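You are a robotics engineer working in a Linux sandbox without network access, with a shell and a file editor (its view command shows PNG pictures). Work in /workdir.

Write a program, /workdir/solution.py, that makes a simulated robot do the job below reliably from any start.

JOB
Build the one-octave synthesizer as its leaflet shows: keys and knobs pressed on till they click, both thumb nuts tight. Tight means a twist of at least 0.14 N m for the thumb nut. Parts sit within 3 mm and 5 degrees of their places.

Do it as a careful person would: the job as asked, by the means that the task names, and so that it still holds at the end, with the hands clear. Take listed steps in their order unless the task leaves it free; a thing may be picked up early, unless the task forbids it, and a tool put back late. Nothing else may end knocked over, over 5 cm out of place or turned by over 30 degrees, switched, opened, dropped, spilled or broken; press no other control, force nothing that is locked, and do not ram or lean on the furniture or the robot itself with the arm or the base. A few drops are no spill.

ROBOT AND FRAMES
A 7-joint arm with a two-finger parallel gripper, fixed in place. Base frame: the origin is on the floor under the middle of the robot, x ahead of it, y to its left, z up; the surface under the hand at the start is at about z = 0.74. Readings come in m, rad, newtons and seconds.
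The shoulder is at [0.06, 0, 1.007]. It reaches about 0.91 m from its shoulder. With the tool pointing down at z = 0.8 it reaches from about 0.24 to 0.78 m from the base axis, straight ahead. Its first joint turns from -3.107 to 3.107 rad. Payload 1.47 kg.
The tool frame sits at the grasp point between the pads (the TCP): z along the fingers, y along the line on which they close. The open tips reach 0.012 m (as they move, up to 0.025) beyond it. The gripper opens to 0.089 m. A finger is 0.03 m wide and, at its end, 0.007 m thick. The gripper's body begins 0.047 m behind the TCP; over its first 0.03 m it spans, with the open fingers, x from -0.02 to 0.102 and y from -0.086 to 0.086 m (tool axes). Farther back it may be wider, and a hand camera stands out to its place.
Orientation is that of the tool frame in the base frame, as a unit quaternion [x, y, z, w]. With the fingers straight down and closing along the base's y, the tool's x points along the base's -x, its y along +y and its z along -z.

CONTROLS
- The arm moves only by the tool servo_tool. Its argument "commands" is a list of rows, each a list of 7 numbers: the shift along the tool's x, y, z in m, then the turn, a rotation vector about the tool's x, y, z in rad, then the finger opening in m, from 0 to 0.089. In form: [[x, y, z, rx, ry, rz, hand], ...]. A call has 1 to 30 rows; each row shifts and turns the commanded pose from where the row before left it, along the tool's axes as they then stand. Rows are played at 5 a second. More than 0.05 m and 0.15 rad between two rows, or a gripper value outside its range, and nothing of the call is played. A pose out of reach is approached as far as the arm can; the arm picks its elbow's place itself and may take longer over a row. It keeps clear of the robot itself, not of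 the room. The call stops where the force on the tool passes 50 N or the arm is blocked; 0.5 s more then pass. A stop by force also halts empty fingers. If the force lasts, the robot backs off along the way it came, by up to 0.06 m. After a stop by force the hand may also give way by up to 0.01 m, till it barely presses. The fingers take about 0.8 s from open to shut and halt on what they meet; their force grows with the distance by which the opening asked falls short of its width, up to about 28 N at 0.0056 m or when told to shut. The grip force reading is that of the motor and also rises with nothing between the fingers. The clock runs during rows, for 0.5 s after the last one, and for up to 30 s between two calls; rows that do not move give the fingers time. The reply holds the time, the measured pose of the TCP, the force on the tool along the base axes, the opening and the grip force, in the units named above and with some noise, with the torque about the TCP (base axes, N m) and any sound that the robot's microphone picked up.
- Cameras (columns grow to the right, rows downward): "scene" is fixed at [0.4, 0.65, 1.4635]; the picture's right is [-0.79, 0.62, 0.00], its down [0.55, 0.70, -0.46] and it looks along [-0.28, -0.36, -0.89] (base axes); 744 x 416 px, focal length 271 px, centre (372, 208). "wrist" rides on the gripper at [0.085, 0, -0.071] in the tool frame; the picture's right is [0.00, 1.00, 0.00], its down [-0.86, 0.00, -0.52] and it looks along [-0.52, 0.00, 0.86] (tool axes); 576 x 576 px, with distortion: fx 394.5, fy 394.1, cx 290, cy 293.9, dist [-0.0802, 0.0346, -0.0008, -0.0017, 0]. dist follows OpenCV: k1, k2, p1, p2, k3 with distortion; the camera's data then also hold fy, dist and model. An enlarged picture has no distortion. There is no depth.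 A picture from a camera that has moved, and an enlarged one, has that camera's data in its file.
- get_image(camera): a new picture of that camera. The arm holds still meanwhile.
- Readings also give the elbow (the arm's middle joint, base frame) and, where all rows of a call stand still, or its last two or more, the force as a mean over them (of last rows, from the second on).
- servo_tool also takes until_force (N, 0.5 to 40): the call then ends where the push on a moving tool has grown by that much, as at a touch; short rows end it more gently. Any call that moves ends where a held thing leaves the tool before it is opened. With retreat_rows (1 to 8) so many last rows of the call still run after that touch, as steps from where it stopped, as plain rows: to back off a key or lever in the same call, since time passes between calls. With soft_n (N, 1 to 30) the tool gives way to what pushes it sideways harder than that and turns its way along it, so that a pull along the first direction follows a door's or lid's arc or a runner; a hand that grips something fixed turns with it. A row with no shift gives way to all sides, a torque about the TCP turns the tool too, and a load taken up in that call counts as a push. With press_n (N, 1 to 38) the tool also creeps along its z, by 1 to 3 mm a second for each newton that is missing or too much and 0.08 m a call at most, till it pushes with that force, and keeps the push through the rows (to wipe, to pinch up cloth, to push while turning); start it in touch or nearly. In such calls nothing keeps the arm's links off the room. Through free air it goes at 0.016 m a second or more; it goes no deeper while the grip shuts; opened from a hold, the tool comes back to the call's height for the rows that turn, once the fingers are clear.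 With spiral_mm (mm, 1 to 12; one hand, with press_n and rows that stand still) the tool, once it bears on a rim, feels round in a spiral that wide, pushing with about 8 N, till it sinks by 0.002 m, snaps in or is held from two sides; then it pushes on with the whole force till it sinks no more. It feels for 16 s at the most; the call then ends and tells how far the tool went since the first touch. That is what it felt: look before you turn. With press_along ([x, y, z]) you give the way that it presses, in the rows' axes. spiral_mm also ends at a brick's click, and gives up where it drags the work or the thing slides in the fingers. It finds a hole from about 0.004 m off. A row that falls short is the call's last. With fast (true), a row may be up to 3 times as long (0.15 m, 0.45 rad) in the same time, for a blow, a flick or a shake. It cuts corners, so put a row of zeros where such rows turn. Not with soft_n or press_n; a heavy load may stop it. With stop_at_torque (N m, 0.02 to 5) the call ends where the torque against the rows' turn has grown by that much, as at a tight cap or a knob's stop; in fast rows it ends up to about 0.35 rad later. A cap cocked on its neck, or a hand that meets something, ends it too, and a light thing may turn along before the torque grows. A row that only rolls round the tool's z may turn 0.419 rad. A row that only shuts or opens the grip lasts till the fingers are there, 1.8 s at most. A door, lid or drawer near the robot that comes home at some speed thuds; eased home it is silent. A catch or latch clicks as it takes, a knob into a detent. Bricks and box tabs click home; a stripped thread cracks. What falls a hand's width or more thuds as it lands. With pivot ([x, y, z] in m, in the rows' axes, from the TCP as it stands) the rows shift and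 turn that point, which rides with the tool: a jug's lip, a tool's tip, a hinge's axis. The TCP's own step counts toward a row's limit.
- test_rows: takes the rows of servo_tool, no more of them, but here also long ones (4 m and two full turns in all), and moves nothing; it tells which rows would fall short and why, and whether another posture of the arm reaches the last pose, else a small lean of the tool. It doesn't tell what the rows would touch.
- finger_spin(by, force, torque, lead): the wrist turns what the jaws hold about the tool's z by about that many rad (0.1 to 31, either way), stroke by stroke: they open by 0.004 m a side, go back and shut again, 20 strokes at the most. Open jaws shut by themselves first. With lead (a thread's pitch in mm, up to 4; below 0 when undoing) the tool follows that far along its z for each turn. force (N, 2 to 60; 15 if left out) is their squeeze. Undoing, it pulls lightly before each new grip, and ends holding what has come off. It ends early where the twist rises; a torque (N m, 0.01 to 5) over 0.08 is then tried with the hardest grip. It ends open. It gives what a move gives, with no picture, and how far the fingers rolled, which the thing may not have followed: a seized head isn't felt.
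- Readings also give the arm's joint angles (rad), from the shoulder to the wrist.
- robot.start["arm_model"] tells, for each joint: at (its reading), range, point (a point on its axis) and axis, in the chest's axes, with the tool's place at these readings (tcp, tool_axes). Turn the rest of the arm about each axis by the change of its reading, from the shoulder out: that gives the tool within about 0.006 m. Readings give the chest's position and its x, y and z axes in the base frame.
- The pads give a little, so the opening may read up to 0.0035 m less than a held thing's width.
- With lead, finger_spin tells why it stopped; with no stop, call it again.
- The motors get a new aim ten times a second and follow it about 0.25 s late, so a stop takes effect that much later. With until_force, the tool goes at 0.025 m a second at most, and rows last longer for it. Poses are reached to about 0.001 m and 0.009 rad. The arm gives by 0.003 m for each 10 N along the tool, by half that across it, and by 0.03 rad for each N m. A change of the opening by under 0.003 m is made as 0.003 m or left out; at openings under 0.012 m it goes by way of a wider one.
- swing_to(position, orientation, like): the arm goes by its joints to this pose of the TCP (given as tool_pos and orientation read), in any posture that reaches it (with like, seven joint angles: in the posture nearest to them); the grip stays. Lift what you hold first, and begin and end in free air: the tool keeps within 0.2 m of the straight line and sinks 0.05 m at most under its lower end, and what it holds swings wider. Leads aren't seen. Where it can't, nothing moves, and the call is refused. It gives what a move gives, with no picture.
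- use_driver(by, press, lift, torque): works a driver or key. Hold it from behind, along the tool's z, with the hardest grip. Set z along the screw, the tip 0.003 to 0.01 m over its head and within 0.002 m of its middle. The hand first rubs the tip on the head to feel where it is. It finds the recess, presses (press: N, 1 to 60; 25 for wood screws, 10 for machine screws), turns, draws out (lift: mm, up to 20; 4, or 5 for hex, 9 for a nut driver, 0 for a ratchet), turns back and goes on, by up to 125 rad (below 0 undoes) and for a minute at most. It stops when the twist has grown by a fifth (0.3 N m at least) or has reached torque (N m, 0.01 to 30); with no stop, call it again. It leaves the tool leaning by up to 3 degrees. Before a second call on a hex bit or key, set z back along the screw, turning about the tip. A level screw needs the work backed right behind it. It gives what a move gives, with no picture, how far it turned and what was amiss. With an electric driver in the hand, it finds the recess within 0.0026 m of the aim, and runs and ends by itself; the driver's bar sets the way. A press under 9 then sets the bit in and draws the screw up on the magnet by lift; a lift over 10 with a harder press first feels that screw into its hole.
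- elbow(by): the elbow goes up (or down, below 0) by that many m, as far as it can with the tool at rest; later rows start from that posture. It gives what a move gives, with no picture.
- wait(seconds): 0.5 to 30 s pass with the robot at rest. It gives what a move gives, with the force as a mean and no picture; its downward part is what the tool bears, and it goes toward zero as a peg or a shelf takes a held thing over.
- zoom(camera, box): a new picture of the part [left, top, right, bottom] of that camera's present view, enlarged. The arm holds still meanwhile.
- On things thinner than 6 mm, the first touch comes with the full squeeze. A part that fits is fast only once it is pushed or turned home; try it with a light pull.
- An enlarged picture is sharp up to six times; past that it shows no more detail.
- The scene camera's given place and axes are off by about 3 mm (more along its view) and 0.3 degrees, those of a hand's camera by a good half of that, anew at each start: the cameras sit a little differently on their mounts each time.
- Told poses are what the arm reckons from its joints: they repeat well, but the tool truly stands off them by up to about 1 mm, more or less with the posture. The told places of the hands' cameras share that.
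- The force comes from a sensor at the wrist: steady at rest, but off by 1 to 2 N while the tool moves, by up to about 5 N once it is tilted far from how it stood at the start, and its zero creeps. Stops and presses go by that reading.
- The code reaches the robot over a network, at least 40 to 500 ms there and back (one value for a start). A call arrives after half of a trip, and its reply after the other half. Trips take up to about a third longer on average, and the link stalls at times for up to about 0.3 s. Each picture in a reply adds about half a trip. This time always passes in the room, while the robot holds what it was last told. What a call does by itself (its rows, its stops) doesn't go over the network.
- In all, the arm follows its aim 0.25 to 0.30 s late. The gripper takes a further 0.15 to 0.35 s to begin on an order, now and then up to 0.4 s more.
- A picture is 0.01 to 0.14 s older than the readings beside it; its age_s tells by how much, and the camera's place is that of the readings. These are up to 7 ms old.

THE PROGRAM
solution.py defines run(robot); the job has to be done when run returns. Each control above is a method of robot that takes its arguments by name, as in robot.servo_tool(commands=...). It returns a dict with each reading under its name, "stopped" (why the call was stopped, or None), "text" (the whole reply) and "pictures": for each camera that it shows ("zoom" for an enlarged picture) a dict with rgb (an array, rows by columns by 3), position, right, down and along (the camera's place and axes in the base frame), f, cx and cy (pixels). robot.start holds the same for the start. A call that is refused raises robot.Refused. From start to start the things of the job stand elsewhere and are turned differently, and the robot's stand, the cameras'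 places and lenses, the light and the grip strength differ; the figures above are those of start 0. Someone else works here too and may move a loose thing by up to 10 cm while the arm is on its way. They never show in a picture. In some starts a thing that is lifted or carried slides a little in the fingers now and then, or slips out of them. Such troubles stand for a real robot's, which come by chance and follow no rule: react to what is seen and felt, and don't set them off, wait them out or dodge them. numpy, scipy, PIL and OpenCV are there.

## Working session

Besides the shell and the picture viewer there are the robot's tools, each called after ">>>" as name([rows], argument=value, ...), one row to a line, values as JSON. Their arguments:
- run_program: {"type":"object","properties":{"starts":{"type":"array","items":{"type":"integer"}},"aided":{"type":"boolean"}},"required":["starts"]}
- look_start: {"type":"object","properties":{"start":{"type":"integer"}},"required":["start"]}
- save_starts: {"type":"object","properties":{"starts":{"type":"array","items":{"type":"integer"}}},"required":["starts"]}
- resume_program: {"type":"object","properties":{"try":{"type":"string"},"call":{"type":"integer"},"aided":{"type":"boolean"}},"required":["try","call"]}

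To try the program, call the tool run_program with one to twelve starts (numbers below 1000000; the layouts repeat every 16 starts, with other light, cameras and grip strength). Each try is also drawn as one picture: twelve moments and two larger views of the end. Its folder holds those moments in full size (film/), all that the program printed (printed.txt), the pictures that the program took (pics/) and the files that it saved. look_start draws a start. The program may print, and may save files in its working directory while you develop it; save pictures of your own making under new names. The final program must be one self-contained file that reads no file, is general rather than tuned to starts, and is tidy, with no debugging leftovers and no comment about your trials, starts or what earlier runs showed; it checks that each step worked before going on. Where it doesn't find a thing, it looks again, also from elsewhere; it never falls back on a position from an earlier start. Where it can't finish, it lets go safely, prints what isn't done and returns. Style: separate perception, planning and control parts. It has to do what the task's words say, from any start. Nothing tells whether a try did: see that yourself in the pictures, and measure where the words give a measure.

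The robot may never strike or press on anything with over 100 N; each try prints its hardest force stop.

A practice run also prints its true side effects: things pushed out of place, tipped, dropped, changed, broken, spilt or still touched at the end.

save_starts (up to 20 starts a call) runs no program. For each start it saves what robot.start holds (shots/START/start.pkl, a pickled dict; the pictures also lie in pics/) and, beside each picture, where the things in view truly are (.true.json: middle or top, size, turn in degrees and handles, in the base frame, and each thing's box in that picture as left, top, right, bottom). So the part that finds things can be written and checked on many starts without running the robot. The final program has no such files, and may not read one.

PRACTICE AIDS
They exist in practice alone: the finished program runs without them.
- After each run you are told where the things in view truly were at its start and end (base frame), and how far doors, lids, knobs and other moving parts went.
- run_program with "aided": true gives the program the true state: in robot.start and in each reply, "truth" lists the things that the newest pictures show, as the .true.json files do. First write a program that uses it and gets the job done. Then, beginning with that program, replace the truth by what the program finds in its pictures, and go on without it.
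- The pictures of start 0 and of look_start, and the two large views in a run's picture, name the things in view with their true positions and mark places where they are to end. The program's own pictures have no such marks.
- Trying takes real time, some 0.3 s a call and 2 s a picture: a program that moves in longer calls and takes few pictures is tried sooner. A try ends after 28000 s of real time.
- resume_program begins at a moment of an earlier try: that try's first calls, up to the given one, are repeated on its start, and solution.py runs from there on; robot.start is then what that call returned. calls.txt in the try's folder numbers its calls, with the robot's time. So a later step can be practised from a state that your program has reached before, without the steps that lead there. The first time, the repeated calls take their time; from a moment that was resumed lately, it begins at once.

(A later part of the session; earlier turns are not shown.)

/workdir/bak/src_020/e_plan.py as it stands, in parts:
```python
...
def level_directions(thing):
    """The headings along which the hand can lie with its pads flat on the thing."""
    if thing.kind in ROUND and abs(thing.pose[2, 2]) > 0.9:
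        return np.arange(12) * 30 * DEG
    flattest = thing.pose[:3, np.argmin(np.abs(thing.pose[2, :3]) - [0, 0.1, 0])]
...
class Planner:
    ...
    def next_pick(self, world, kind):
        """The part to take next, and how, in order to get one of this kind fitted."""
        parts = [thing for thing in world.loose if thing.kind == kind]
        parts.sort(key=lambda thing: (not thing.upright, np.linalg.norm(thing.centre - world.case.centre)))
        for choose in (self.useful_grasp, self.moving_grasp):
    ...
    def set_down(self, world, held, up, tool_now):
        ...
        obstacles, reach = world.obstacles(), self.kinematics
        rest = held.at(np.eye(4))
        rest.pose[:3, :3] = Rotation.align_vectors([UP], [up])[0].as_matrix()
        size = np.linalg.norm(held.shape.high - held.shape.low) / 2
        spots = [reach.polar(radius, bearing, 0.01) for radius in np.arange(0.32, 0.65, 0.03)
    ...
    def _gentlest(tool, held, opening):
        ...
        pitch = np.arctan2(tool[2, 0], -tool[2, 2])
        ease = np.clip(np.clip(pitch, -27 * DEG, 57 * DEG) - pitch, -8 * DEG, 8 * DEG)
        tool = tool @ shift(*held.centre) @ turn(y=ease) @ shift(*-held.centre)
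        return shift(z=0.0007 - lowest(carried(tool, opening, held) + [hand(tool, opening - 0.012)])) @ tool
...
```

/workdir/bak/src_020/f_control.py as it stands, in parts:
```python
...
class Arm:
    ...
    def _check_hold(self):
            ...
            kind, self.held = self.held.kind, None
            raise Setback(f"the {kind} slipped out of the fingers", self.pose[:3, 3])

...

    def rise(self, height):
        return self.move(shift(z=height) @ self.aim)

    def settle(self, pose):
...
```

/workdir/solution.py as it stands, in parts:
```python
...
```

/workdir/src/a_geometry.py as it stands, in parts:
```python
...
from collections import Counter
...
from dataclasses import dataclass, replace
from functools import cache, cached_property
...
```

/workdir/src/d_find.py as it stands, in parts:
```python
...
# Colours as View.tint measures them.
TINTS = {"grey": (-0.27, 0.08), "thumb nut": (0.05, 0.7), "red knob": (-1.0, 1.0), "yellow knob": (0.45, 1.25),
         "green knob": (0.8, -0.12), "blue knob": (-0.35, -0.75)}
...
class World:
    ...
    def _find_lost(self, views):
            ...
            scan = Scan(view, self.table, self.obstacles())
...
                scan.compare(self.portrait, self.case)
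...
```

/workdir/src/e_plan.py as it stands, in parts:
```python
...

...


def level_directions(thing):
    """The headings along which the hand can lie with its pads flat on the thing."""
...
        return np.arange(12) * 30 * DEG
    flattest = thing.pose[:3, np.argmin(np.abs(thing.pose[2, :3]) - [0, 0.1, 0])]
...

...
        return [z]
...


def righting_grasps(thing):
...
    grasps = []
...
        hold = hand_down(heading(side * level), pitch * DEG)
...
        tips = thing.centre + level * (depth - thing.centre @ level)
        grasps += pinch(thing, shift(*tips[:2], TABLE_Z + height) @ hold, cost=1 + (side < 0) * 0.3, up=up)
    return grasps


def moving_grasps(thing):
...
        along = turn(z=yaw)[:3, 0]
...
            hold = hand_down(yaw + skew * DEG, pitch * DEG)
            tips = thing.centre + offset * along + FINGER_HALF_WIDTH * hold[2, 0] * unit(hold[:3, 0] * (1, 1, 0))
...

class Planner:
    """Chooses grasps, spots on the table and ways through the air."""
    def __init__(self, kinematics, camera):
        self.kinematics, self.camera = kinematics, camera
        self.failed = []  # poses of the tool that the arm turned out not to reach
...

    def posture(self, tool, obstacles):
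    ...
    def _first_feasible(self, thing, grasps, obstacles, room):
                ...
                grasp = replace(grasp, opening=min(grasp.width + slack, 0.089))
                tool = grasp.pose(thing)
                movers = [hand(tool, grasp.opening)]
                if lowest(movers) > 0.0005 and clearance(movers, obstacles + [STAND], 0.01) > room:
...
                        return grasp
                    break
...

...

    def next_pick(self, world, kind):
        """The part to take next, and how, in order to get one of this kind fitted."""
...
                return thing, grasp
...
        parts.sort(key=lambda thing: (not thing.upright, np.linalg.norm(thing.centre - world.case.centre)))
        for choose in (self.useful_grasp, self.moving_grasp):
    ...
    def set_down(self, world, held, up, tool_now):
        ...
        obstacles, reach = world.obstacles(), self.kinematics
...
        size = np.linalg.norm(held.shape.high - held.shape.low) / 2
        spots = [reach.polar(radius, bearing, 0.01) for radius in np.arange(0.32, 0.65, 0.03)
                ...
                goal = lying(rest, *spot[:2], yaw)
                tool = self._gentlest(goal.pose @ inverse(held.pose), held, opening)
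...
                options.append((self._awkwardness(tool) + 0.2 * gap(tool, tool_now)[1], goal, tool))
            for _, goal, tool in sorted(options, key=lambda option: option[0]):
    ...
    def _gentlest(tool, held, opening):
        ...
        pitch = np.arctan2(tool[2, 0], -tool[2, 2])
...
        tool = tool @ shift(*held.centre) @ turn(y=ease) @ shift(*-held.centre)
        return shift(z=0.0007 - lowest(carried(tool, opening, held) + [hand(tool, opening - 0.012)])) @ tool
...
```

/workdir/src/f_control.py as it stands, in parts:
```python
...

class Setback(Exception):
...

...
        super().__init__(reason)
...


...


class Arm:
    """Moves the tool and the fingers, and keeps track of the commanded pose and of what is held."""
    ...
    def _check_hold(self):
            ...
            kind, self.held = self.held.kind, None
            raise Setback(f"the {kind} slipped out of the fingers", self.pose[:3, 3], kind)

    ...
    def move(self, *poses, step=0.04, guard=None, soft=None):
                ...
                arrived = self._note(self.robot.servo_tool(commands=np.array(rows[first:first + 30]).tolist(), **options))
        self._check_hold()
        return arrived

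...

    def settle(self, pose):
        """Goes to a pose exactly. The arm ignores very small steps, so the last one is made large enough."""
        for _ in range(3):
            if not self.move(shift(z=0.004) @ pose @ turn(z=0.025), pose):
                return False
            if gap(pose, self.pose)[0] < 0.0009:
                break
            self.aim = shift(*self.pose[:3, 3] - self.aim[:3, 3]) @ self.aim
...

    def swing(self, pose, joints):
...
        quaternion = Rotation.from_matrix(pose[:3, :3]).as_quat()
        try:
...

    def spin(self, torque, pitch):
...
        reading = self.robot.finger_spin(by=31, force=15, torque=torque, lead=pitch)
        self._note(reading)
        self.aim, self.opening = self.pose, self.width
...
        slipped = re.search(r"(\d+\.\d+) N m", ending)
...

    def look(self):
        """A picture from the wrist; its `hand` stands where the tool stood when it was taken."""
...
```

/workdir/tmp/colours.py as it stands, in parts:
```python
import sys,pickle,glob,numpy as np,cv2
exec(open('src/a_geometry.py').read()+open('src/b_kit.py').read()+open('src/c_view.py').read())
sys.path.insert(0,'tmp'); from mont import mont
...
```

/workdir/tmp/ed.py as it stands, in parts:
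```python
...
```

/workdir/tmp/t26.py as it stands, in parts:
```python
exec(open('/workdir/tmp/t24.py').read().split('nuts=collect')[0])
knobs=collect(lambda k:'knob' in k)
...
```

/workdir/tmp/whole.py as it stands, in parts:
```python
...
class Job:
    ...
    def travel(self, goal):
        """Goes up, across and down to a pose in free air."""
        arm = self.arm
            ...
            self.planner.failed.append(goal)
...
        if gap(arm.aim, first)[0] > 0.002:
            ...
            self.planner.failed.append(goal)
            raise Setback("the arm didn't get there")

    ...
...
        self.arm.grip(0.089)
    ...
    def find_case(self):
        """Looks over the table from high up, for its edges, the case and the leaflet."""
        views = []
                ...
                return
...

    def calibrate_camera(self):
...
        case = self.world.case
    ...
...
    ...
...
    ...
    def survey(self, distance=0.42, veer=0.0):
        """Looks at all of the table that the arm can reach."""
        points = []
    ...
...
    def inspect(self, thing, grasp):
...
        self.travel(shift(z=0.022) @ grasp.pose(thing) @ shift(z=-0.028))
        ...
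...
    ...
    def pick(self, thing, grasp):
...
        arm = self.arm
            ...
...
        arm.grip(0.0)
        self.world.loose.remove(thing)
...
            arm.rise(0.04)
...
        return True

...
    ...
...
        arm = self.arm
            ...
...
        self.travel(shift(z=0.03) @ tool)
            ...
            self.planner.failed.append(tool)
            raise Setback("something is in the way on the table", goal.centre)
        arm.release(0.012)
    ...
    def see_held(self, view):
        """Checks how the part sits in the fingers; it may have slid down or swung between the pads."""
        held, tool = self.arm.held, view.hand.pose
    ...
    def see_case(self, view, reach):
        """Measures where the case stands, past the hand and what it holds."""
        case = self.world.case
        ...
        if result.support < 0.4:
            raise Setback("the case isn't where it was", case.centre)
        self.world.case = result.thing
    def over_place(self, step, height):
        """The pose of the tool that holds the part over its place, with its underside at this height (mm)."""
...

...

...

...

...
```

```bash
cd /workdir; python3 - <<'E'
import sys; sys.path.insert(0,'tmp')
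from ed import *
# ---------------------------------------------------------------- planning
sub('e_plan.py','    if thing.kind in ROUND and abs(thing.pose[2, 2]) > 0.9:\n','    if turns_unseen(thing):\n')
between('e_plan.py','def righting_grasps','class Planner','''def next_rests(thing):
    """The axes of a part that may point up after its next quarter turn on the way to upright."""
    x, y, z = np.eye(3)
    if thing.kind in WHITE_ORDER:  # too long to be held by its ends, it goes by way of standing on its head
        return [z if abs(thing.pose[2, 1]) > 0.9 else y]
    if thing.pose[2, 2] > -0.9:
        return [z]
    return [x, -x, y, -y] if thing.kind in ROUND else [x, -x]


def righting_grasps(thing):
    """The grasps with which a quarter turn about the pads' line brings a part nearer to upright."""
    grasps = []
    for up, (side, pitch) in product(next_rests(thing), ((1, -25), (1, -30), (-1, 60), (-1, 55))):
        level = unit(thing.pose[:3, :3] @ up * (1, 1, 0))
        hold = hand_down(heading(side * level), pitch * DEG)
        # A long part is held some way from the end on which it stands, or is going to stand.
        height, depth = (0.022 * (np.ptp(thing.corners @ axis) > 0.1) for axis in (UP, level))
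        height += 0.002 + FINGER_HALF_WIDTH * abs(hold[2, 0])
        depth += (thing.corners @ level).min() - 0.001 + FINGER_HALF_WIDTH * abs(hold[:3, 0] @ level)
        tips = thing.centre + level * (depth - thing.centre @ level)
        grasps += pinch(thing, shift(*tips[:2], TABLE_Z + height) @ hold, cost=1 + (side < 0) * 0.3, up=up)
    return grasps


def moving_grasps(thing):
    """The grasps with which a part can be carried to another spot on the table, lying about as it does."""
    level, grasps = thing.levelled(), []
    for yaw in level_directions(level):
        along = turn(z=yaw)[:3, 0]
        spare = np.clip(np.ptp(level.corners @ along) / 2 - FINGER_HALF_WIDTH, 0, 0.06)
        offsets = {0.0, spare, -spare} if thing.grounded else {spare * share for share in np.linspace(-1.2, 1.2, 7)}
        skews = (0, 15, -15, 30, -30, 42, -42) if spare > 0.01 and thing.grounded and thing.kind != "panel" else (0,)
        depths = (0.002,) if thing.grounded else (0.003, 0.0055, 0.008, 0.011)
        for offset, pitch, skew, depth in product(offsets, (0, 15, -15, 30, 40, 50, 58), skews, depths):
            hold = hand_down(yaw + skew * DEG, pitch * DEG)
            tips = thing.centre + offset * along + FINGER_HALF_WIDTH * hold[2, 0] * unit(hold[:3, 0] * (1, 1, 0))
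            near = thing.points[np.abs((thing.points - thing.centre) @ along - offset) < FINGER_HALF_WIDTH, 2]
            if near.min() + depth < near.max() - 0.005:
                tips[2] = near.min() + depth + FINGER_HALF_WIDTH * abs(hold[2, 0])
                cost = 2 + abs(pitch) / 50 + 5 * abs(offset) + abs(skew) / 10 + 60 * (depth - 0.002)
                up = level.pose[2, :3]
                if not thing.grounded:  # the closing pads square it up by themselves
                    line = hold[:3, 1] @ thing.pose[:3, :3]
                    up = unit(up - line * (up @ line))
                grasps += pinch(thing, shift(*tips) @ hold, cost=cost, up=up, skew=skew * DEG)
    return grasps


''')
sub('e_plan.py','''        self.failed = []  # poses of the tool that the arm turned out not to reach
''','''        self.failed = []  # poses of the tool that the arm turned out not to reach
        self.doubted = []  # places where a part couldn't be taken
''')
sub('e_plan.py','''                if lowest(movers) > 0.0005 and clearance(movers, obstacles + [STAND], 0.01) > room:
                    if all(self.posture(shift(z=z) @ tool, obstacles) is not None for z in (0, 0.06)):
''','''                if lowest(movers) > 0.0005 and clearance(movers, obstacles + [STAND], 0.01) > room:
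                    if (clearance(movers, [thing], 0.01) > 0.001
                            and all(self.posture(shift(z=z) @ tool, obstacles) is not None for z in (0, 0.06))):
''')
sub('e_plan.py','''        parts = [thing for thing in world.loose if thing.kind == kind]
        parts.sort(''','''        for thing in world.loose:
            if not thing.grounded and (grasp := self.moving_grasp(thing, world.obstacles(without=thing))):
                return thing, grasp
        parts = [thing for thing in world.loose if thing.kind == kind and thing.grounded]
        parts = [thing for thing in parts if self._doubts(thing) < 2] or parts
        parts.sort(''')
sub('e_plan.py','''    def next_pick(''','''    def _doubts(self, thing):
        return sum(np.linalg.norm(place - thing.centre) < 0.015 for place in self.doubted)

    def next_pick(''')
sub('e_plan.py','''        rest = held.at(np.eye(4))
        rest.pose[:3, :3] = Rotation.align_vectors([UP], [up])[0].as_matrix()
''','''        rest = held.at(upending(up))
''')
sub('e_plan.py','''                tool = self._gentlest(goal.pose @ inverse(held.pose), held, opening)
                options''','''                tool = self._gentlest(goal.pose @ inverse(held.pose), held, opening)
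                goal = lying(goal.levelled(), *spot[:2])
                options''')
sub('e_plan.py','''        ease = np.clip(np.clip(pitch, -27 * DEG, 57 * DEG) - pitch, -8 * DEG, 8 * DEG)
''','''        limit = 8 * DEG if np.ptp(held.at(tool @ held.pose).corners[:, 2]) < 0.06 else 0.0
        ease = np.clip(np.clip(pitch, -27 * DEG, 57 * DEG) - pitch, -limit, limit)
''')
# ---------------------------------------------------------------- control
between('f_control.py','class Setback','class Arm:','''class Setback(Exception):
    """Something didn't go as planned; the step is tried again after a look at `place`, or for the `lost` kind of part."""

    def __init__(self, reason, place=None, lost=None):
        super().__init__(reason)
        self.place, self.lost = place, lost


class Failure(Exception):
    """Something went wrong that another try wouldn't mend."""


''')
sub('f_control.py','slipped out of the fingers", self.pose[:3, 3])','slipped out of the fingers", self.pose[:3, 3], kind)')
sub('f_control.py','''    def rise(self, height):
        return self.move(shift(z=height) @ self.aim)
''','''    def rise(self, height, guard=None):
        return self.move(shift(z=height) @ self.aim, guard=guard)
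''')
sub('f_control.py','''    def swing(self, pose, joints):
''','''    def swing(self, pose, joints):
        """Goes to a pose by the joints; False if that is refused."""
''')
sub('f_control.py','''        self._check_hold()
        return arrived

    def grip(''','''        self._check_hold()
        if not arrived and gap(pose, self.pose)[0] > 0.005:
            self.rise(0.03, guard=10)
            raise Setback("the arm was stopped on its way", self.pose[:3, 3])
        return True

    def feel_for_hole(self):
        """Feels round in a small spiral, pushing lightly, till the held part sinks."""
        self._note(self.robot.servo_tool(commands=[[0, 0, 0, 0, 0, 0, self.opening]] * 2, press_n=8, spiral_mm=2.5))
        self.aim = self.pose
        self._check_hold()

    def grip(''')
between('f_control.py','    def spin(','    def look(','''    def spin(self, torque, pitch):
        """Screws down what is between the fingers, by some turns; gives the twist at which it stuck, if it did."""
        reading = self.robot.finger_spin(by=31, force=15, torque=torque, lead=pitch)
        self._note(reading)
        self.aim, self.opening = self.pose, self.width
        ending = reading["stopped"] or ""
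        slipped = re.search(r"(\\d+\\.\\d+) N m", ending)
        return torque if "torque asked for" in ending else float(slipped[1]) if slipped else 0.0

''')
E
cat > src/g_job.py <<'E'
# ======================================================================================================
# The job
# ======================================================================================================

NUT_TORQUE = 0.2  # N m, aimed at
NUT_TIGHT = 0.16  # N m, accepted where the pads slip first; the job asks for 0.14
THREAD_PITCH = 0.8  # mm
SAFE_HOVER = 78  # mm; a part's underside this high clears everything on the case


class Job:
    def __init__(self, robot):
        self.arm = Arm(robot)
        self.kinematics = Kinematics(robot.start)
        self.planner = Planner(self.kinematics, self.arm.camera)
        self.world = None
        self.grasp = None  # the last one made
        self.lookout = None  # the pose from which the case's portrait was taken
        self.done = 0

    # Getting about

    def obstacles(self):
        return self.world.obstacles() if self.world else []

    def travel(self, goal):
        """Goes up, across and down to a pose in free air."""
        arm = self.arm
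        first, stops = self.planner.route(arm.joints, arm.aim, goal, arm.width, arm.held, self.obstacles())
        if stops is None:
            self.planner.failed.append(goal)
            raise Setback("there is no free way")
        if gap(arm.aim, first)[0] > 0.002:
            arm.move(first)
        for pose, joints in stops:
            way = [(self.kinematics.forward(between)[0], between) for between in np.linspace(arm.joints, joints, 6)[1:-1]]
            if not arm.swing(pose, joints):
                for via, posture in way + [(pose, joints)]:
                    if not arm.swing(via, posture):
                        arm.move(via)
        if gap(arm.aim, goal)[0] > 0.002:
            arm.move(goal)
        if np.greater(gap(arm.pose, goal), (0.005, 0.05)).any():
            self.planner.failed.append(goal)
            raise Setback("the arm didn't get there")

    # Looking

    def look_from(self, tools):
        """Pictures from those of the poses that the arm gets to."""
        self.arm.grip(0.089)
        views = []
        for tool in tools:
            if tool is not None:
                with suppress(Setback):
                    self.travel(tool)
                    views.append(self.arm.look())
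        return views

    def above(self, point, distance, veer=0.0):
        return self.planner.overhead(np.r_[point[:2], TABLE_Z], distance, self.obstacles(), veer)

    def find_case(self):
        """Looks over the table from high up, for its edges, the case and the leaflet."""
        views = []
        for radius, lean in ((0.46, 0.15), (0.36, 0.0), (0.55, 0.1)):
            tools = []
            for bearing in np.arange(105, -75, -35) * DEG:
                tool = hand_down(bearing, np.arcsin(-self.arm.camera[0, 2]) + lean)
                tools.append(shift(*self.kinematics.polar(radius, bearing, 0.56) - (tool @ self.arm.camera)[:3, 3]) @ tool)
            views += self.look_from(tools)
            table = Table(views)
            found = [result for view in views for result in Scan(view, table, []).things(rests("case"))]
            best = max(found, key=lambda result: result.support, default=None)
            if best and best.support > 0.6:
                self.world = World(table, best.thing)
                return
        raise Failure("the case isn't to be seen")

    def calibrate_camera(self):
        """Looks at the case from several sides, to measure it and the camera's place; tells whether that worked."""
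        case = self.world.case
        stations = (0, 0.5, 0.36), (90, 0.1, 0.22), (90, 0.6, 0.24), (0, 0, 0.2), (-90, 0.1, 0.22), (-140, 0.45, 0.26)
        tools = [self.planner.viewpoint(case.centre, distance, heading(case.pose[:3, 1]) + yaw * DEG, pitch, self.obstacles())
                 for yaw, pitch, distance in stations]
        result = calibrate(self.look_from(tools), case)
        if result:
            self.arm.mount, self.world.case = result
        return bool(result)

    def take_portrait(self):
        """A picture of the case as it now is, against which a part that falls on it will show."""
        self.lookout = self.above(self.world.case.centre, 0.3)
        self.world.portrait = next(iter(self.look_from([self.lookout])), None)

    def take_stock(self, tools):
        """Updates the case's place and the loose parts with pictures from these poses."""
        views = self.look_from(tools + [self.lookout if self.world.lost else None])
        self.world.update(views, Counter(step.kind for step in STEPS[self.done:]))

    def survey(self, distance=0.42, veer=0.0):
        """Looks at all of the table that the arm can reach."""
        points = []
        for count, radius in enumerate(np.arange(0.2 + 0.38 * distance, 0.82, 0.76 * distance)):
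            ring = [self.kinematics.polar(radius, bearing) for bearing in np.arange(-2.2, 2.2, 0.02) * (-1) ** count]
            ring = [point for point in ring if self.world.table.margin(point) > 0.04]
            stops = int(np.ceil(len(ring) * 0.02 * radius / (0.52 * distance))) + 1
            points += [ring[i] for i in np.linspace(0, len(ring) - 1, stops).astype(int) if ring]
        self.take_stock([self.above(point, distance, veer) for point in points])

    # Taking and laying down

    def miss(self, thing, reason):
        """Forgets a part that couldn't be taken; gives the setback that has it looked for."""
        self.world.loose.remove(thing)
        self.planner.doubted.append(thing.centre)
        return Setback(reason, thing.centre, thing.kind)

    def inspect(self, thing, grasp):
        """Finds a part exactly, from just short of the grasp; tells whether the grasp still suits it."""
        self.travel(shift(z=0.022) @ grasp.pose(thing) @ shift(z=-0.028))
        view = self.arm.look()
        result = identify(view, thing, self.world.obstacles(without=thing))
        if result.support < (0.55 if thing.grounded else 0.35):
            raise self.miss(thing, f"the {thing.kind} isn't where it was seen")
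        same = result.thing.kind == thing.kind and gap(result.thing.pose, thing.pose)[1] < 25 * DEG
        thing.kind, thing.shape, thing.pose = result.thing.kind, result.thing.shape, result.thing.pose
        if same and thing.kind == "END key" and grasp.up is None:
            # The end key is a plain bar; only its label tells which end goes to the back.
            thing.evidence += label_darkness(view, thing, 50) - label_darkness(view, thing, -50)
            if thing.evidence < 1.5:
                thing.pose, thing.evidence = thing.pose @ turn(z=np.pi), 2.5 - thing.evidence
                return False
        return same

    def pick(self, thing, grasp):
        """Takes a part up; False if the close look calls for another grasp."""
        arm = self.arm
        arm.grip(max(grasp.opening, 0.04))
        if not self.inspect(thing, grasp):
            return False
        tool = self.planner.refined(grasp, thing)
        arm.opening = grasp.opening
        arm.settle(shift(z=0.024) @ tool)
        arm.move(tool, step=0.005, guard=4)
        if gap(arm.pose, tool)[0] > (0.0025 if thing.grounded else 0.006):
            arm.rise(0.04)
            self.planner.failed += [] if thing.grounded else [tool]
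            raise self.miss(thing, f"the fingers met something beside the {thing.kind}")
        arm.grip(0.0)
        held = self.see_gripped(thing, grasp)
        if held is None or not arm.rise(0.035, guard=None if thing.grounded else 8):
            arm.release(0.016)
            arm.rise(0.04)
            raise self.miss(thing, f"the fingers didn't get the {thing.kind}")
        return True

    def see_gripped(self, thing, grasp):
        """How a part sits between the shut fingers; None if it doesn't."""
        view, play = self.arm.look(), abs(grasp.skew)
        if not thing.grounded:
            return thing.at(inverse(view.hand.pose) @ thing.pose) if self.arm.width > 0.006 else None
        result = max((fit_on_table(view, grasp.turned(thing, angle), 0.002 + 0.012 * play, 0.02 + play / 4)
                      for angle in {0, grasp.skew / 2, grasp.skew}), key=lambda result: result.support)
        closed = max(0.006, grasp.width - 0.004 - 0.06 * play) < self.arm.width < grasp.width + 0.004
        return thing.at(inverse(view.hand.pose) @ result.thing.pose) if closed and result.support > 0.3 else None

    def put_down(self):
        """Lays the held part on a free spot of the table, the way up that its grasp is meant for."""
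        arm = self.arm
        goal, tool = self.planner.set_down(self.world, arm.held, UP if self.grasp.up is None else self.grasp.up, arm.aim)
        if goal is None:
            self.planner.failed.clear()
            raise Setback("there is no free spot on the table")
        self.travel(shift(z=0.03) @ tool)
        if not arm.move(tool, step=0.005, guard=3) and gap(arm.pose, tool)[0] > 0.012:
            arm.rise(0.03)
            self.planner.failed.append(tool)
            raise Setback("something is in the way on the table", goal.centre)
        arm.release(0.012)
        back = shift(z=0.01) @ arm.aim @ shift(z=-0.02)
        arm.move(back, shift(z=0.035) @ back, step=0.015)
        self.world.loose.append(goal)

    # Fitting

    def see_held(self, view):
        """Checks how the part sits in the fingers; it may have slid down or swung between the pads."""
        held, tool = self.arm.held, view.hand.pose
        pads = tool @ shift(z=tip_length(self.arm.width) - 0.004)
        thing, others = held.at(tool @ held.pose), [self.world.case]
        still = fit(view, thing, pads, np.zeros(6), others)
        slid = fit(view, thing, pads, [0.002, 0.0005, 0.008, 0.005, 0.25, 0.005], others)
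        if slid.support > max(0.35, still.support + 0.1):
            self.arm.held = held.at(inverse(tool) @ slid.thing.pose)

    def see_case(self, view, reach):
        """Measures where the case stands, past the hand and what it holds."""
        case = self.world.case
        held = carried(view.hand.pose, 0.0, self.arm.held)[1:]
        result = fit(view, case, case.pose, [reach, reach, 0.0015, 0, 0, 6 * reach], held)
        if result.support < 0.4:
            raise Setback("the case isn't where it was", case.centre)
        self.world.case = result.thing

    def over_place(self, step, height):
        """The pose of the tool that holds the part over its place, with its underside at this height (mm)."""
        held, place = self.arm.held, step.pose(self.world.case, height)
        if step.kind not in ROUND:
            return place @ inverse(held.pose)
        for yaw in (90, 60, 120, 30, 150, 0, 180):
            tool = place @ turn(z=yaw * DEG - heading(held.pose[0, :3])) @ inverse(held.pose)
            if clearance([hand(tool, self.arm.width)], self.world.fixtures[1:]) > 0.02:
                break
        return tool

    def underside(self):
        """The heights (mm) of the corners of the held part's underside."""
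        corners = self.arm.held.shape.corners
        pose = inverse(self.world.case.pose) @ self.arm.pose @ self.arm.held.pose
        return transform(pose, corners[corners[:, 2] < MM])[:, 2] / MM

    def lower_into_place(self, step):
        """Lines the held part up over its pins and lowers it on to them."""
        arm, fitting = self.arm, FITTINGS[step.kind]
        self.travel(self.over_place(step, SAFE_HOVER))
        view = arm.look()
        self.see_held(view)
        self.see_case(view, 0.007)
        for dx, dy in ((0, 0), (0, 0), (0, -1), (0, 1), (0.8, 0), (-0.8, 0)):
            arm.settle(self.over_place(step, fitting.hover))
            view = arm.look()
            self.see_held(view)
            self.see_case(view, 0.004 if step.kind in ROUND else 0.002)
            aside = shift(*self.world.case.pose[:3, :3] @ (dx * MM, dy * MM, 0))
            arm.settle(aside @ self.over_place(step, fitting.hover))
            for _ in range(3):
                drop = self.over_place(step, fitting.release)[2, 3] - arm.aim[2, 3]
                if arm.move(shift(z=drop) @ arm.aim, step=0.0015, guard=5, soft=1.5):
                    break
                if step.kind in ROUND:
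                    if self.underside().max() > fitting.engaged:
                        arm.feel_for_hole()
                    break
            self.see_held(arm.look())
            if self.underside().max() < fitting.engaged:
                return
            arm.rise((fitting.hover + 2 - self.underside().min()) * MM)
        arm.held.evidence -= 4
        raise Setback(f"the {step.name} doesn't go on")

    def touch(self, step):
        """Feels with the shut fingers whether a part is down in its place; gives the pose of that touch, or None."""
        arm = self.arm
        top = transform(step.pose(self.world.case), (0, FITTINGS[step.kind].press_y * MM, SHAPES[step.kind].high[2]))
        contact = shift(*top) @ hand_down(heading(arm.aim[:3, 0])) @ shift(z=-tip_length(0.0))
        arm.move(shift(z=0.016) @ contact)
        arm.grip(0.0)
        felt = not arm.move(shift(z=-0.007) @ contact, step=0.002, guard=3)
        proud = arm.pose[2, 3] - contact[2, 3]
        arm.move(shift(z=max(proud, 0) + 0.005) @ contact)
        return contact if felt and abs(proud) < 0.0035 else None

    def press_home(self, step, clicks):
        """Presses on a part with the shut fingers until it clicks, if it is one that does."""
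        arm, forces = self.arm, FITTINGS[step.kind].forces
        contact = self.touch(step)
        if contact is None:
            arm.rise(0.03)
            raise Setback(f"the {step.name} isn't down in its place", arm.pose[:3, 3], step.kind)
        inward = -turn(z=self.kinematics.bearing(contact[:3, 3]))[:3, 0]
        for force in forces:
            if arm.clicks == clicks:
                # The arm yields outward under a push, so it aims a little inward to keep the case from sliding.
                arm.move(shift(*0.03 * (0.12 * inward - UP)) @ contact, step=0.0015, guard=force)
                arm.move(shift(z=0.005) @ contact)
        arm.rise(0.03)
        if forces and arm.clicks == clicks:
            raise Failure(f"the {step.name} doesn't click")

    def tighten(self, step):
        """Takes a new, upright hold of the nut on its stud, screws it down and feels whether it is down."""
        arm = self.arm
        tips = transform(arm.pose @ arm.held.pose, (0, 0, 0.0055))
        upright = shift(*tips) @ hand_down(heading(arm.aim[:3, 0])) @ shift(z=-tip_length(arm.width))
        arm.release(0.01)
        arm.settle(upright)
        tight = any(arm.spin(NUT_TORQUE, THREAD_PITCH) >= NUT_TIGHT for _ in range(7))
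        arm.grip(0.036)
        arm.rise(0.02)
        arm.move(shift(*arm.aim[:3, 3]) @ shift(*-upright[:3, 3]) @ upright)
        down = self.touch(step) is not None
        arm.rise(0.03)
        if not (tight and down):
            raise Failure(f"the {step.name} doesn't get tight")

    def fit_part(self, step):
        clicks = self.arm.clicks
        self.lower_into_place(step)
        if step.kind == "thumb nut":
            self.tighten(step)
        else:
            self.arm.release(0.006)
            self.arm.rise(0.02)
            self.press_home(step, clicks)

    # The steps

    def recover(self, setback, attempt):
        """Frees the hand and looks again: where the trouble was and, if a part is still lost, everywhere."""
        world, veer = self.world, 0.5 * (attempt % 3 - 1)
        world.lost = setback.lost or world.lost
        if self.arm.held:
            self.put_down()
        if setback.place is not None:
            self.take_stock([self.above(setback.place, 0.33, veer)])
        if setback.lost and world.lost:
            self.planner.failed.clear()
            self.survey((0.36, 0.27, 0.44)[attempt % 3], veer)

    def carry_out(self, step):
        """Gets a part ready, fits it, and starts over after a setback."""
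        self.planner.failed, self.planner.doubted, setback = [], [], None
        for attempt in range(20):
            try:
                if setback:
                    self.recover(setback, attempt)
                    setback = None
                thing, grasp = self.planner.next_pick(self.world, step.kind)
                if thing is None:
                    raise Setback(f"no {step.kind} is at hand", lost=step.kind)
                if self.pick(thing, grasp):
                    if grasp.up is None:
                        return self.fit_part(step)
                    self.put_down()
            except Setback as trouble:
                print(f"{step.name}: {trouble}")
                setback = trouble
        raise Failure(f"the {step.name} can't be fitted")

    def build(self):
        self.arm.rise(0.1)
        if not any(self.find_case() or self.calibrate_camera() for _ in range(3)):
            raise Failure("the case can't be measured")
        self.take_portrait()
        self.survey()
        for step in STEPS:
            self.carry_out(step)
            self.done += 1
            self.world.case = replace(self.world.case, shape=assembly(self.done))
            self.take_portrait()

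    def stand_clear(self):
        """Lays down what is still held, and takes the hand out of the way."""
        for _ in range(3):
            with suppress(Setback):
                if self.arm.held:
                    self.put_down()
        if not self.arm.held:
            self.look_from([self.lookout])


def run(robot):
    job = Job(robot)
    try:
        job.build()
    except (Failure, robot.Refused) as trouble:
        print(f"Gave up: {trouble}")
        job.stand_clear()
    left = [step.name for step in STEPS[job.done:]]
    print("Not done: " + ", ".join(left) if left else "The synthesizer is built.")
E
python3 - <<'E'
import sys; sys.path.insert(0,'/workdir/tmp')
from ed import *
sub('a_geometry.py','from dataclasses','from contextlib import suppress\nfrom dataclasses')
sub('g_job.py','''        tool = self.planner.refined(grasp, thing)
''','''        tool = grasp.pose(thing)
        tool = tool if thing.grounded else unrolled(tool)
''')
sub('g_job.py','''        held = self.see_gripped(thing, grasp)
        if held is None or not arm.rise(0.035, guard=None if thing.grounded else 8):
            arm.release(0.016)
            arm.rise(0.04)
            raise self.miss(thing, f"the fingers didn't get the {thing.kind}")
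        return True
''','''        self.world.loose.remove(thing)
        self.grasp, arm.held = grasp, self.see_gripped(thing, grasp)
        if arm.held is None or not arm.rise(0.035, guard=None if thing.grounded else 8):
            arm.release(0.016)
            arm.rise(0.04)
            raise self.miss(thing, f"the fingers didn't get the {thing.kind}")
        return True
''')
sub('g_job.py','''        self.world.loose.remove(thing)
        self.planner.doubted''','''        self.world.loose = [other for other in self.world.loose if other is not thing]
        self.planner.doubted''')
sub('e_plan.py','''def level_directions''','''def unrolled(tool):
    """The pose turned about the finger tips so that the pads are upright."""
    tips = tool @ shift(z=tip_length(0.0))
    line = unit(tips[:3, 1] * (1, 1, 0)) @ tips[:3, :3]
    return tips @ turn(*np.cross((0, 1, 0), line)) @ shift(z=-tip_length(0.0))


def level_directions''')
sub('d_find.py','            if np.linalg.norm(view.eye - self.portrait.eye) < 0.01:','            if self.portrait and np.linalg.norm(view.eye - self.portrait.eye) < 0.01:')
E
cat > tmp/t30.py <<'E'
from d import *
import collections
for k in ('CF key','DGA key','END key','black key','red knob'):
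    print(k,[np.round(t.pose[2,:3],3) for t in rests(k,True)])
S=collections.defaultdict(list); tm=[]
for run in sorted(os.listdir('runs')):
    if run[:3] not in('018','019'): continue
    D=dump(run); c=collections.Counter()
    for d in D:
        if d['who']=='inspect':
            t=T(d['thing']); c[t.kind]+=1
            if c[t.kind]>4: continue
            v=V(run,d['view']); oth=[T(o) for o in d['others']]; t0=time.time(); r=identify(v,t,oth); tm.append(time.time()-t0)
            if r.thing.kind!=t.kind or gap(r.thing.pose,t.pose)[1]>0.4 or r.support<0.75: print(run,d['n'],t.kind,'->',r.thing.kind,np.round(r.thing.pose[2,:3],2),round(r.support,2),'was',round(d['support'],2))
            if t.kind not in('black key','panel'): S[t.kind[-4:],'close'].append(hole_darkness(v,r.thing))
            S[t.kind[-5:],'sup'].append(r.support)
    st=[d for d in D if d['who']=='stock'][0]
    for dv in st['views']:
        v=V(run,dv)
        for t in map(T,st['loose']):
            if t.kind not in('black key','panel') and v.shows(t.corners).all() and v.clear[v.silhouette([t])].all():
                r=fit_on_table(v,t,0.004,0.05)
                if r.support>0.6: S[t.kind[-4:],'far'].append(hole_darkness(v,r.thing))
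for k in sorted(S): print(k,len(S[k]),np.round(np.percentile(S[k],[0,2,10,50,90,98,100]),2))
print(np.percentile(tm,[50,90,100]))
E
python3 tmp/t30.py
```

```text
CF key [array([0., 0., 1.]), array([-0.995, -0.103,  0.   ]), array([1., 0., 0.]), array([-0.,  0., -1.])]
DGA key [array([0., 0., 1.]), array([-0.996, -0.084,  0.   ]), array([ 0.996, -0.084,  0.   ]), array([-0.,  0., -1.])]
END key [array([0., 0., 1.]), array([-1.,  0.,  0.]), array([1., 0., 0.]), array([-0.,  0., -1.])]
black key [array([0., 0., 1.]), array([-1.,  0.,  0.]), array([1., 0., 0.]), array([-0.,  0., -1.])]
red knob [array([0., 0., 1.]), array([-1.,  0.,  0.]), array([-0.,  0., -1.])]
018_start32 90 black key -> black key [0. 0. 1.] 0.73 was 0.74
019_start35 85 black key -> black key [0. 0. 1.] 0.73 was 0.75
019_start38 426 EB key -> EB key [0. 0. 1.] 0.2 was 0.2
019_start39 485 DGA key -> DGA key [0. 0. 1.] 0.0 was 0.68
(' key', 'close') 112 [0.   0.   0.   0.   0.01 0.02 0.66]
(' key', 'far') 340 [0.   0.   0.   0.   0.01 0.03 0.04]
(' knob', 'sup') 45 [0.89 0.92 1.   1.   1.   1.   1.  ]
(' nut', 'close') 23 [1.06 1.06 1.09 1.29 1.48 1.62 1.63]
(' nut', 'far') 136 [0.01 0.59 0.7  0.99 1.19 1.27 1.29]
('A key', 'sup') 40 [0.   0.7  0.92 0.97 1.   1.   1.  ]
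('B key', 'sup') 26 [0.2  0.54 0.91 0.96 1.   1.   1.  ]
('D key', 'sup') 19 [0.82 0.83 0.87 0.92 1.   1.   1.  ]
('F key', 'sup') 27 [0.78 0.84 0.92 0.95 1.   1.   1.  ]
('b nut', 'sup') 23 [0.93 0.93 0.95 0.98 1.   1.   1.  ]
('k key', 'sup') 64 [0.73 0.74 0.83 0.95 0.98 0.99 1.  ]
('knob', 'close') 45 [0.01 0.01 0.01 0.02 0.03 0.03 0.04]
('knob', 'far') 221 [0.   0.01 0.01 0.02 0.03 0.06 0.09]
('panel', 'sup') 11 [0.79 0.8  0.85 0.97 0.99 0.99 0.99]
[0.062 0.363 2.703]
```

```bash
cd /workdir; cat > tmp/t31.py <<'E'
from d import *
import collections
def world_at(run,d):
    w=World.__new__(World); w.table=table(run); fx=[T(t) for t in d['fixtures']]; w.case=fx[0]; w.leaflet=fx[1] if len(fx)>1 else None
    w.loose=[T(t) for t in d['before']]; w.lost=None; w.portrait=None; return w
def first_views(run):
    L=R.calls(run); D=dump(run); n1=min(d['view']['n'] for d in D if d['who']=='calibrate'); out=[]
    for n in range(1,n1):
        if L[n][0]=='get_image':
            v=View(dict(L[n][2]['pictures']['wrist'],rgb=R.pic(run,n)),np.eye(4)); v.hand=hand(v.told@inverse(CAMT),0.089); out.append(v)
    return out
if __name__=='__main__':
  for run in sys.argv[1:]:
    tb=Table(first_views(run)); o=tb.points(tb.outline); L=np.linalg.norm(o-np.roll(o,1,0),axis=1)[:2]
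    d=[d for d in dump(run) if d['who']=='stock'][0]; w=world_at(run,d); w.table=tb; vs=[V(run,x) for x in d['views']]
    t0=time.time(); need=Counter(s.kind for s in STEPS); w.update(vs,need); got=Counter(t.kind for t in w.loose)
    old=[T(t) for t in d['loose']]
    print(run,np.sort(L),len(w.loose),dict(need-got),dict(got-need),'maxshift',round(max(min(np.linalg.norm(t.centre-o.centre) for t in w.loose if t.kind==o.kind) for o in old)*1000,1),round(time.time()-t0,1))
E
python3 tmp/t31.py $(ls runs | grep -E '^01[89]'); grep -n -A3 "inspect CF key s0.78" runs/019_start38/out.txt
```

```text
018_start32 [0.693 1.015] 20 {} {} maxshift 1.5 24.8
018_start33 [0.693 1.018] 20 {} {} maxshift 3.1 30.3
018_start34 [0.689 1.011] 20 {} {} maxshift 2.1 20.9
018_start40 [0.695 1.01 ] 20 {} {} maxshift 2.2 20.6
019_start35 [0.689 1.011] 20 {} {} maxshift 3.7 22.4
019_start36 [0.735 1.565] 20 {'CF key': 1} {'END key': 1} maxshift 114.7 25.8
019_start37 [0.697 1.015] 20 {} {} maxshift 3.8 21.5
019_start38 [0.69  1.015] 20 {} {} maxshift 0.7 19.5
019_start39 [0.693 1.022] 20 {} {} maxshift 2.3 14.6
019_start41 [0.693 1.015] 20 {} {} maxshift 2.1 24.0
019_start42 [0.693 1.015] 20 {} {} maxshift 3.2 23.6
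019_start43 [0.707 1.015] 20 {} {} maxshift 4.5 25.6
019_start44 [0.695 1.01 ] 20 {} {} maxshift 2.7 18.5
019_start45 [0.697 1.018] 20 {} {} maxshift 2.1 21.7
019_start46 [0.695 1.015] 20 {} {} maxshift 1.7 31.9
019_start47 [0.7   1.011] 20 {} {} maxshift 1.6 32.9
193:    fit #466 inspect CF key s0.78 mm[-3.1  0.1  0. ] deg[ 0.  0. -0.]
194-    fit #472 gripped CF key s0.36 mm[ 0.1 -2.2  0. ] deg[ 0.   0.  -0.3]
195-white key 4 (F): the fingers didn't close on the CF key
196-  recover #474  
```

```bash
cd /workdir && ls && wc -l src/*.py && cat build.py
```

```text
bak
build.py
pics
runs
shots
solution.py
src
start0
tmp
  239 src/a_geometry.py
  158 src/b_kit.py
  221 src/c_view.py
  360 src/d_find.py
  340 src/e_plan.py
  143 src/f_control.py
  373 src/g_job.py
   81 src/z_dev.py
 1915 total
import glob,sys
files=sorted(glob.glob('/workdir/src/[a-y]_*.py'))+([] if 'final' in sys.argv else ['/workdir/src/z_dev.py'])+[a for a in sys.argv[1:] if a.endswith('.py')]
open('/workdir/solution.py','w').write(''.join(open(f).read() for f in files))
```

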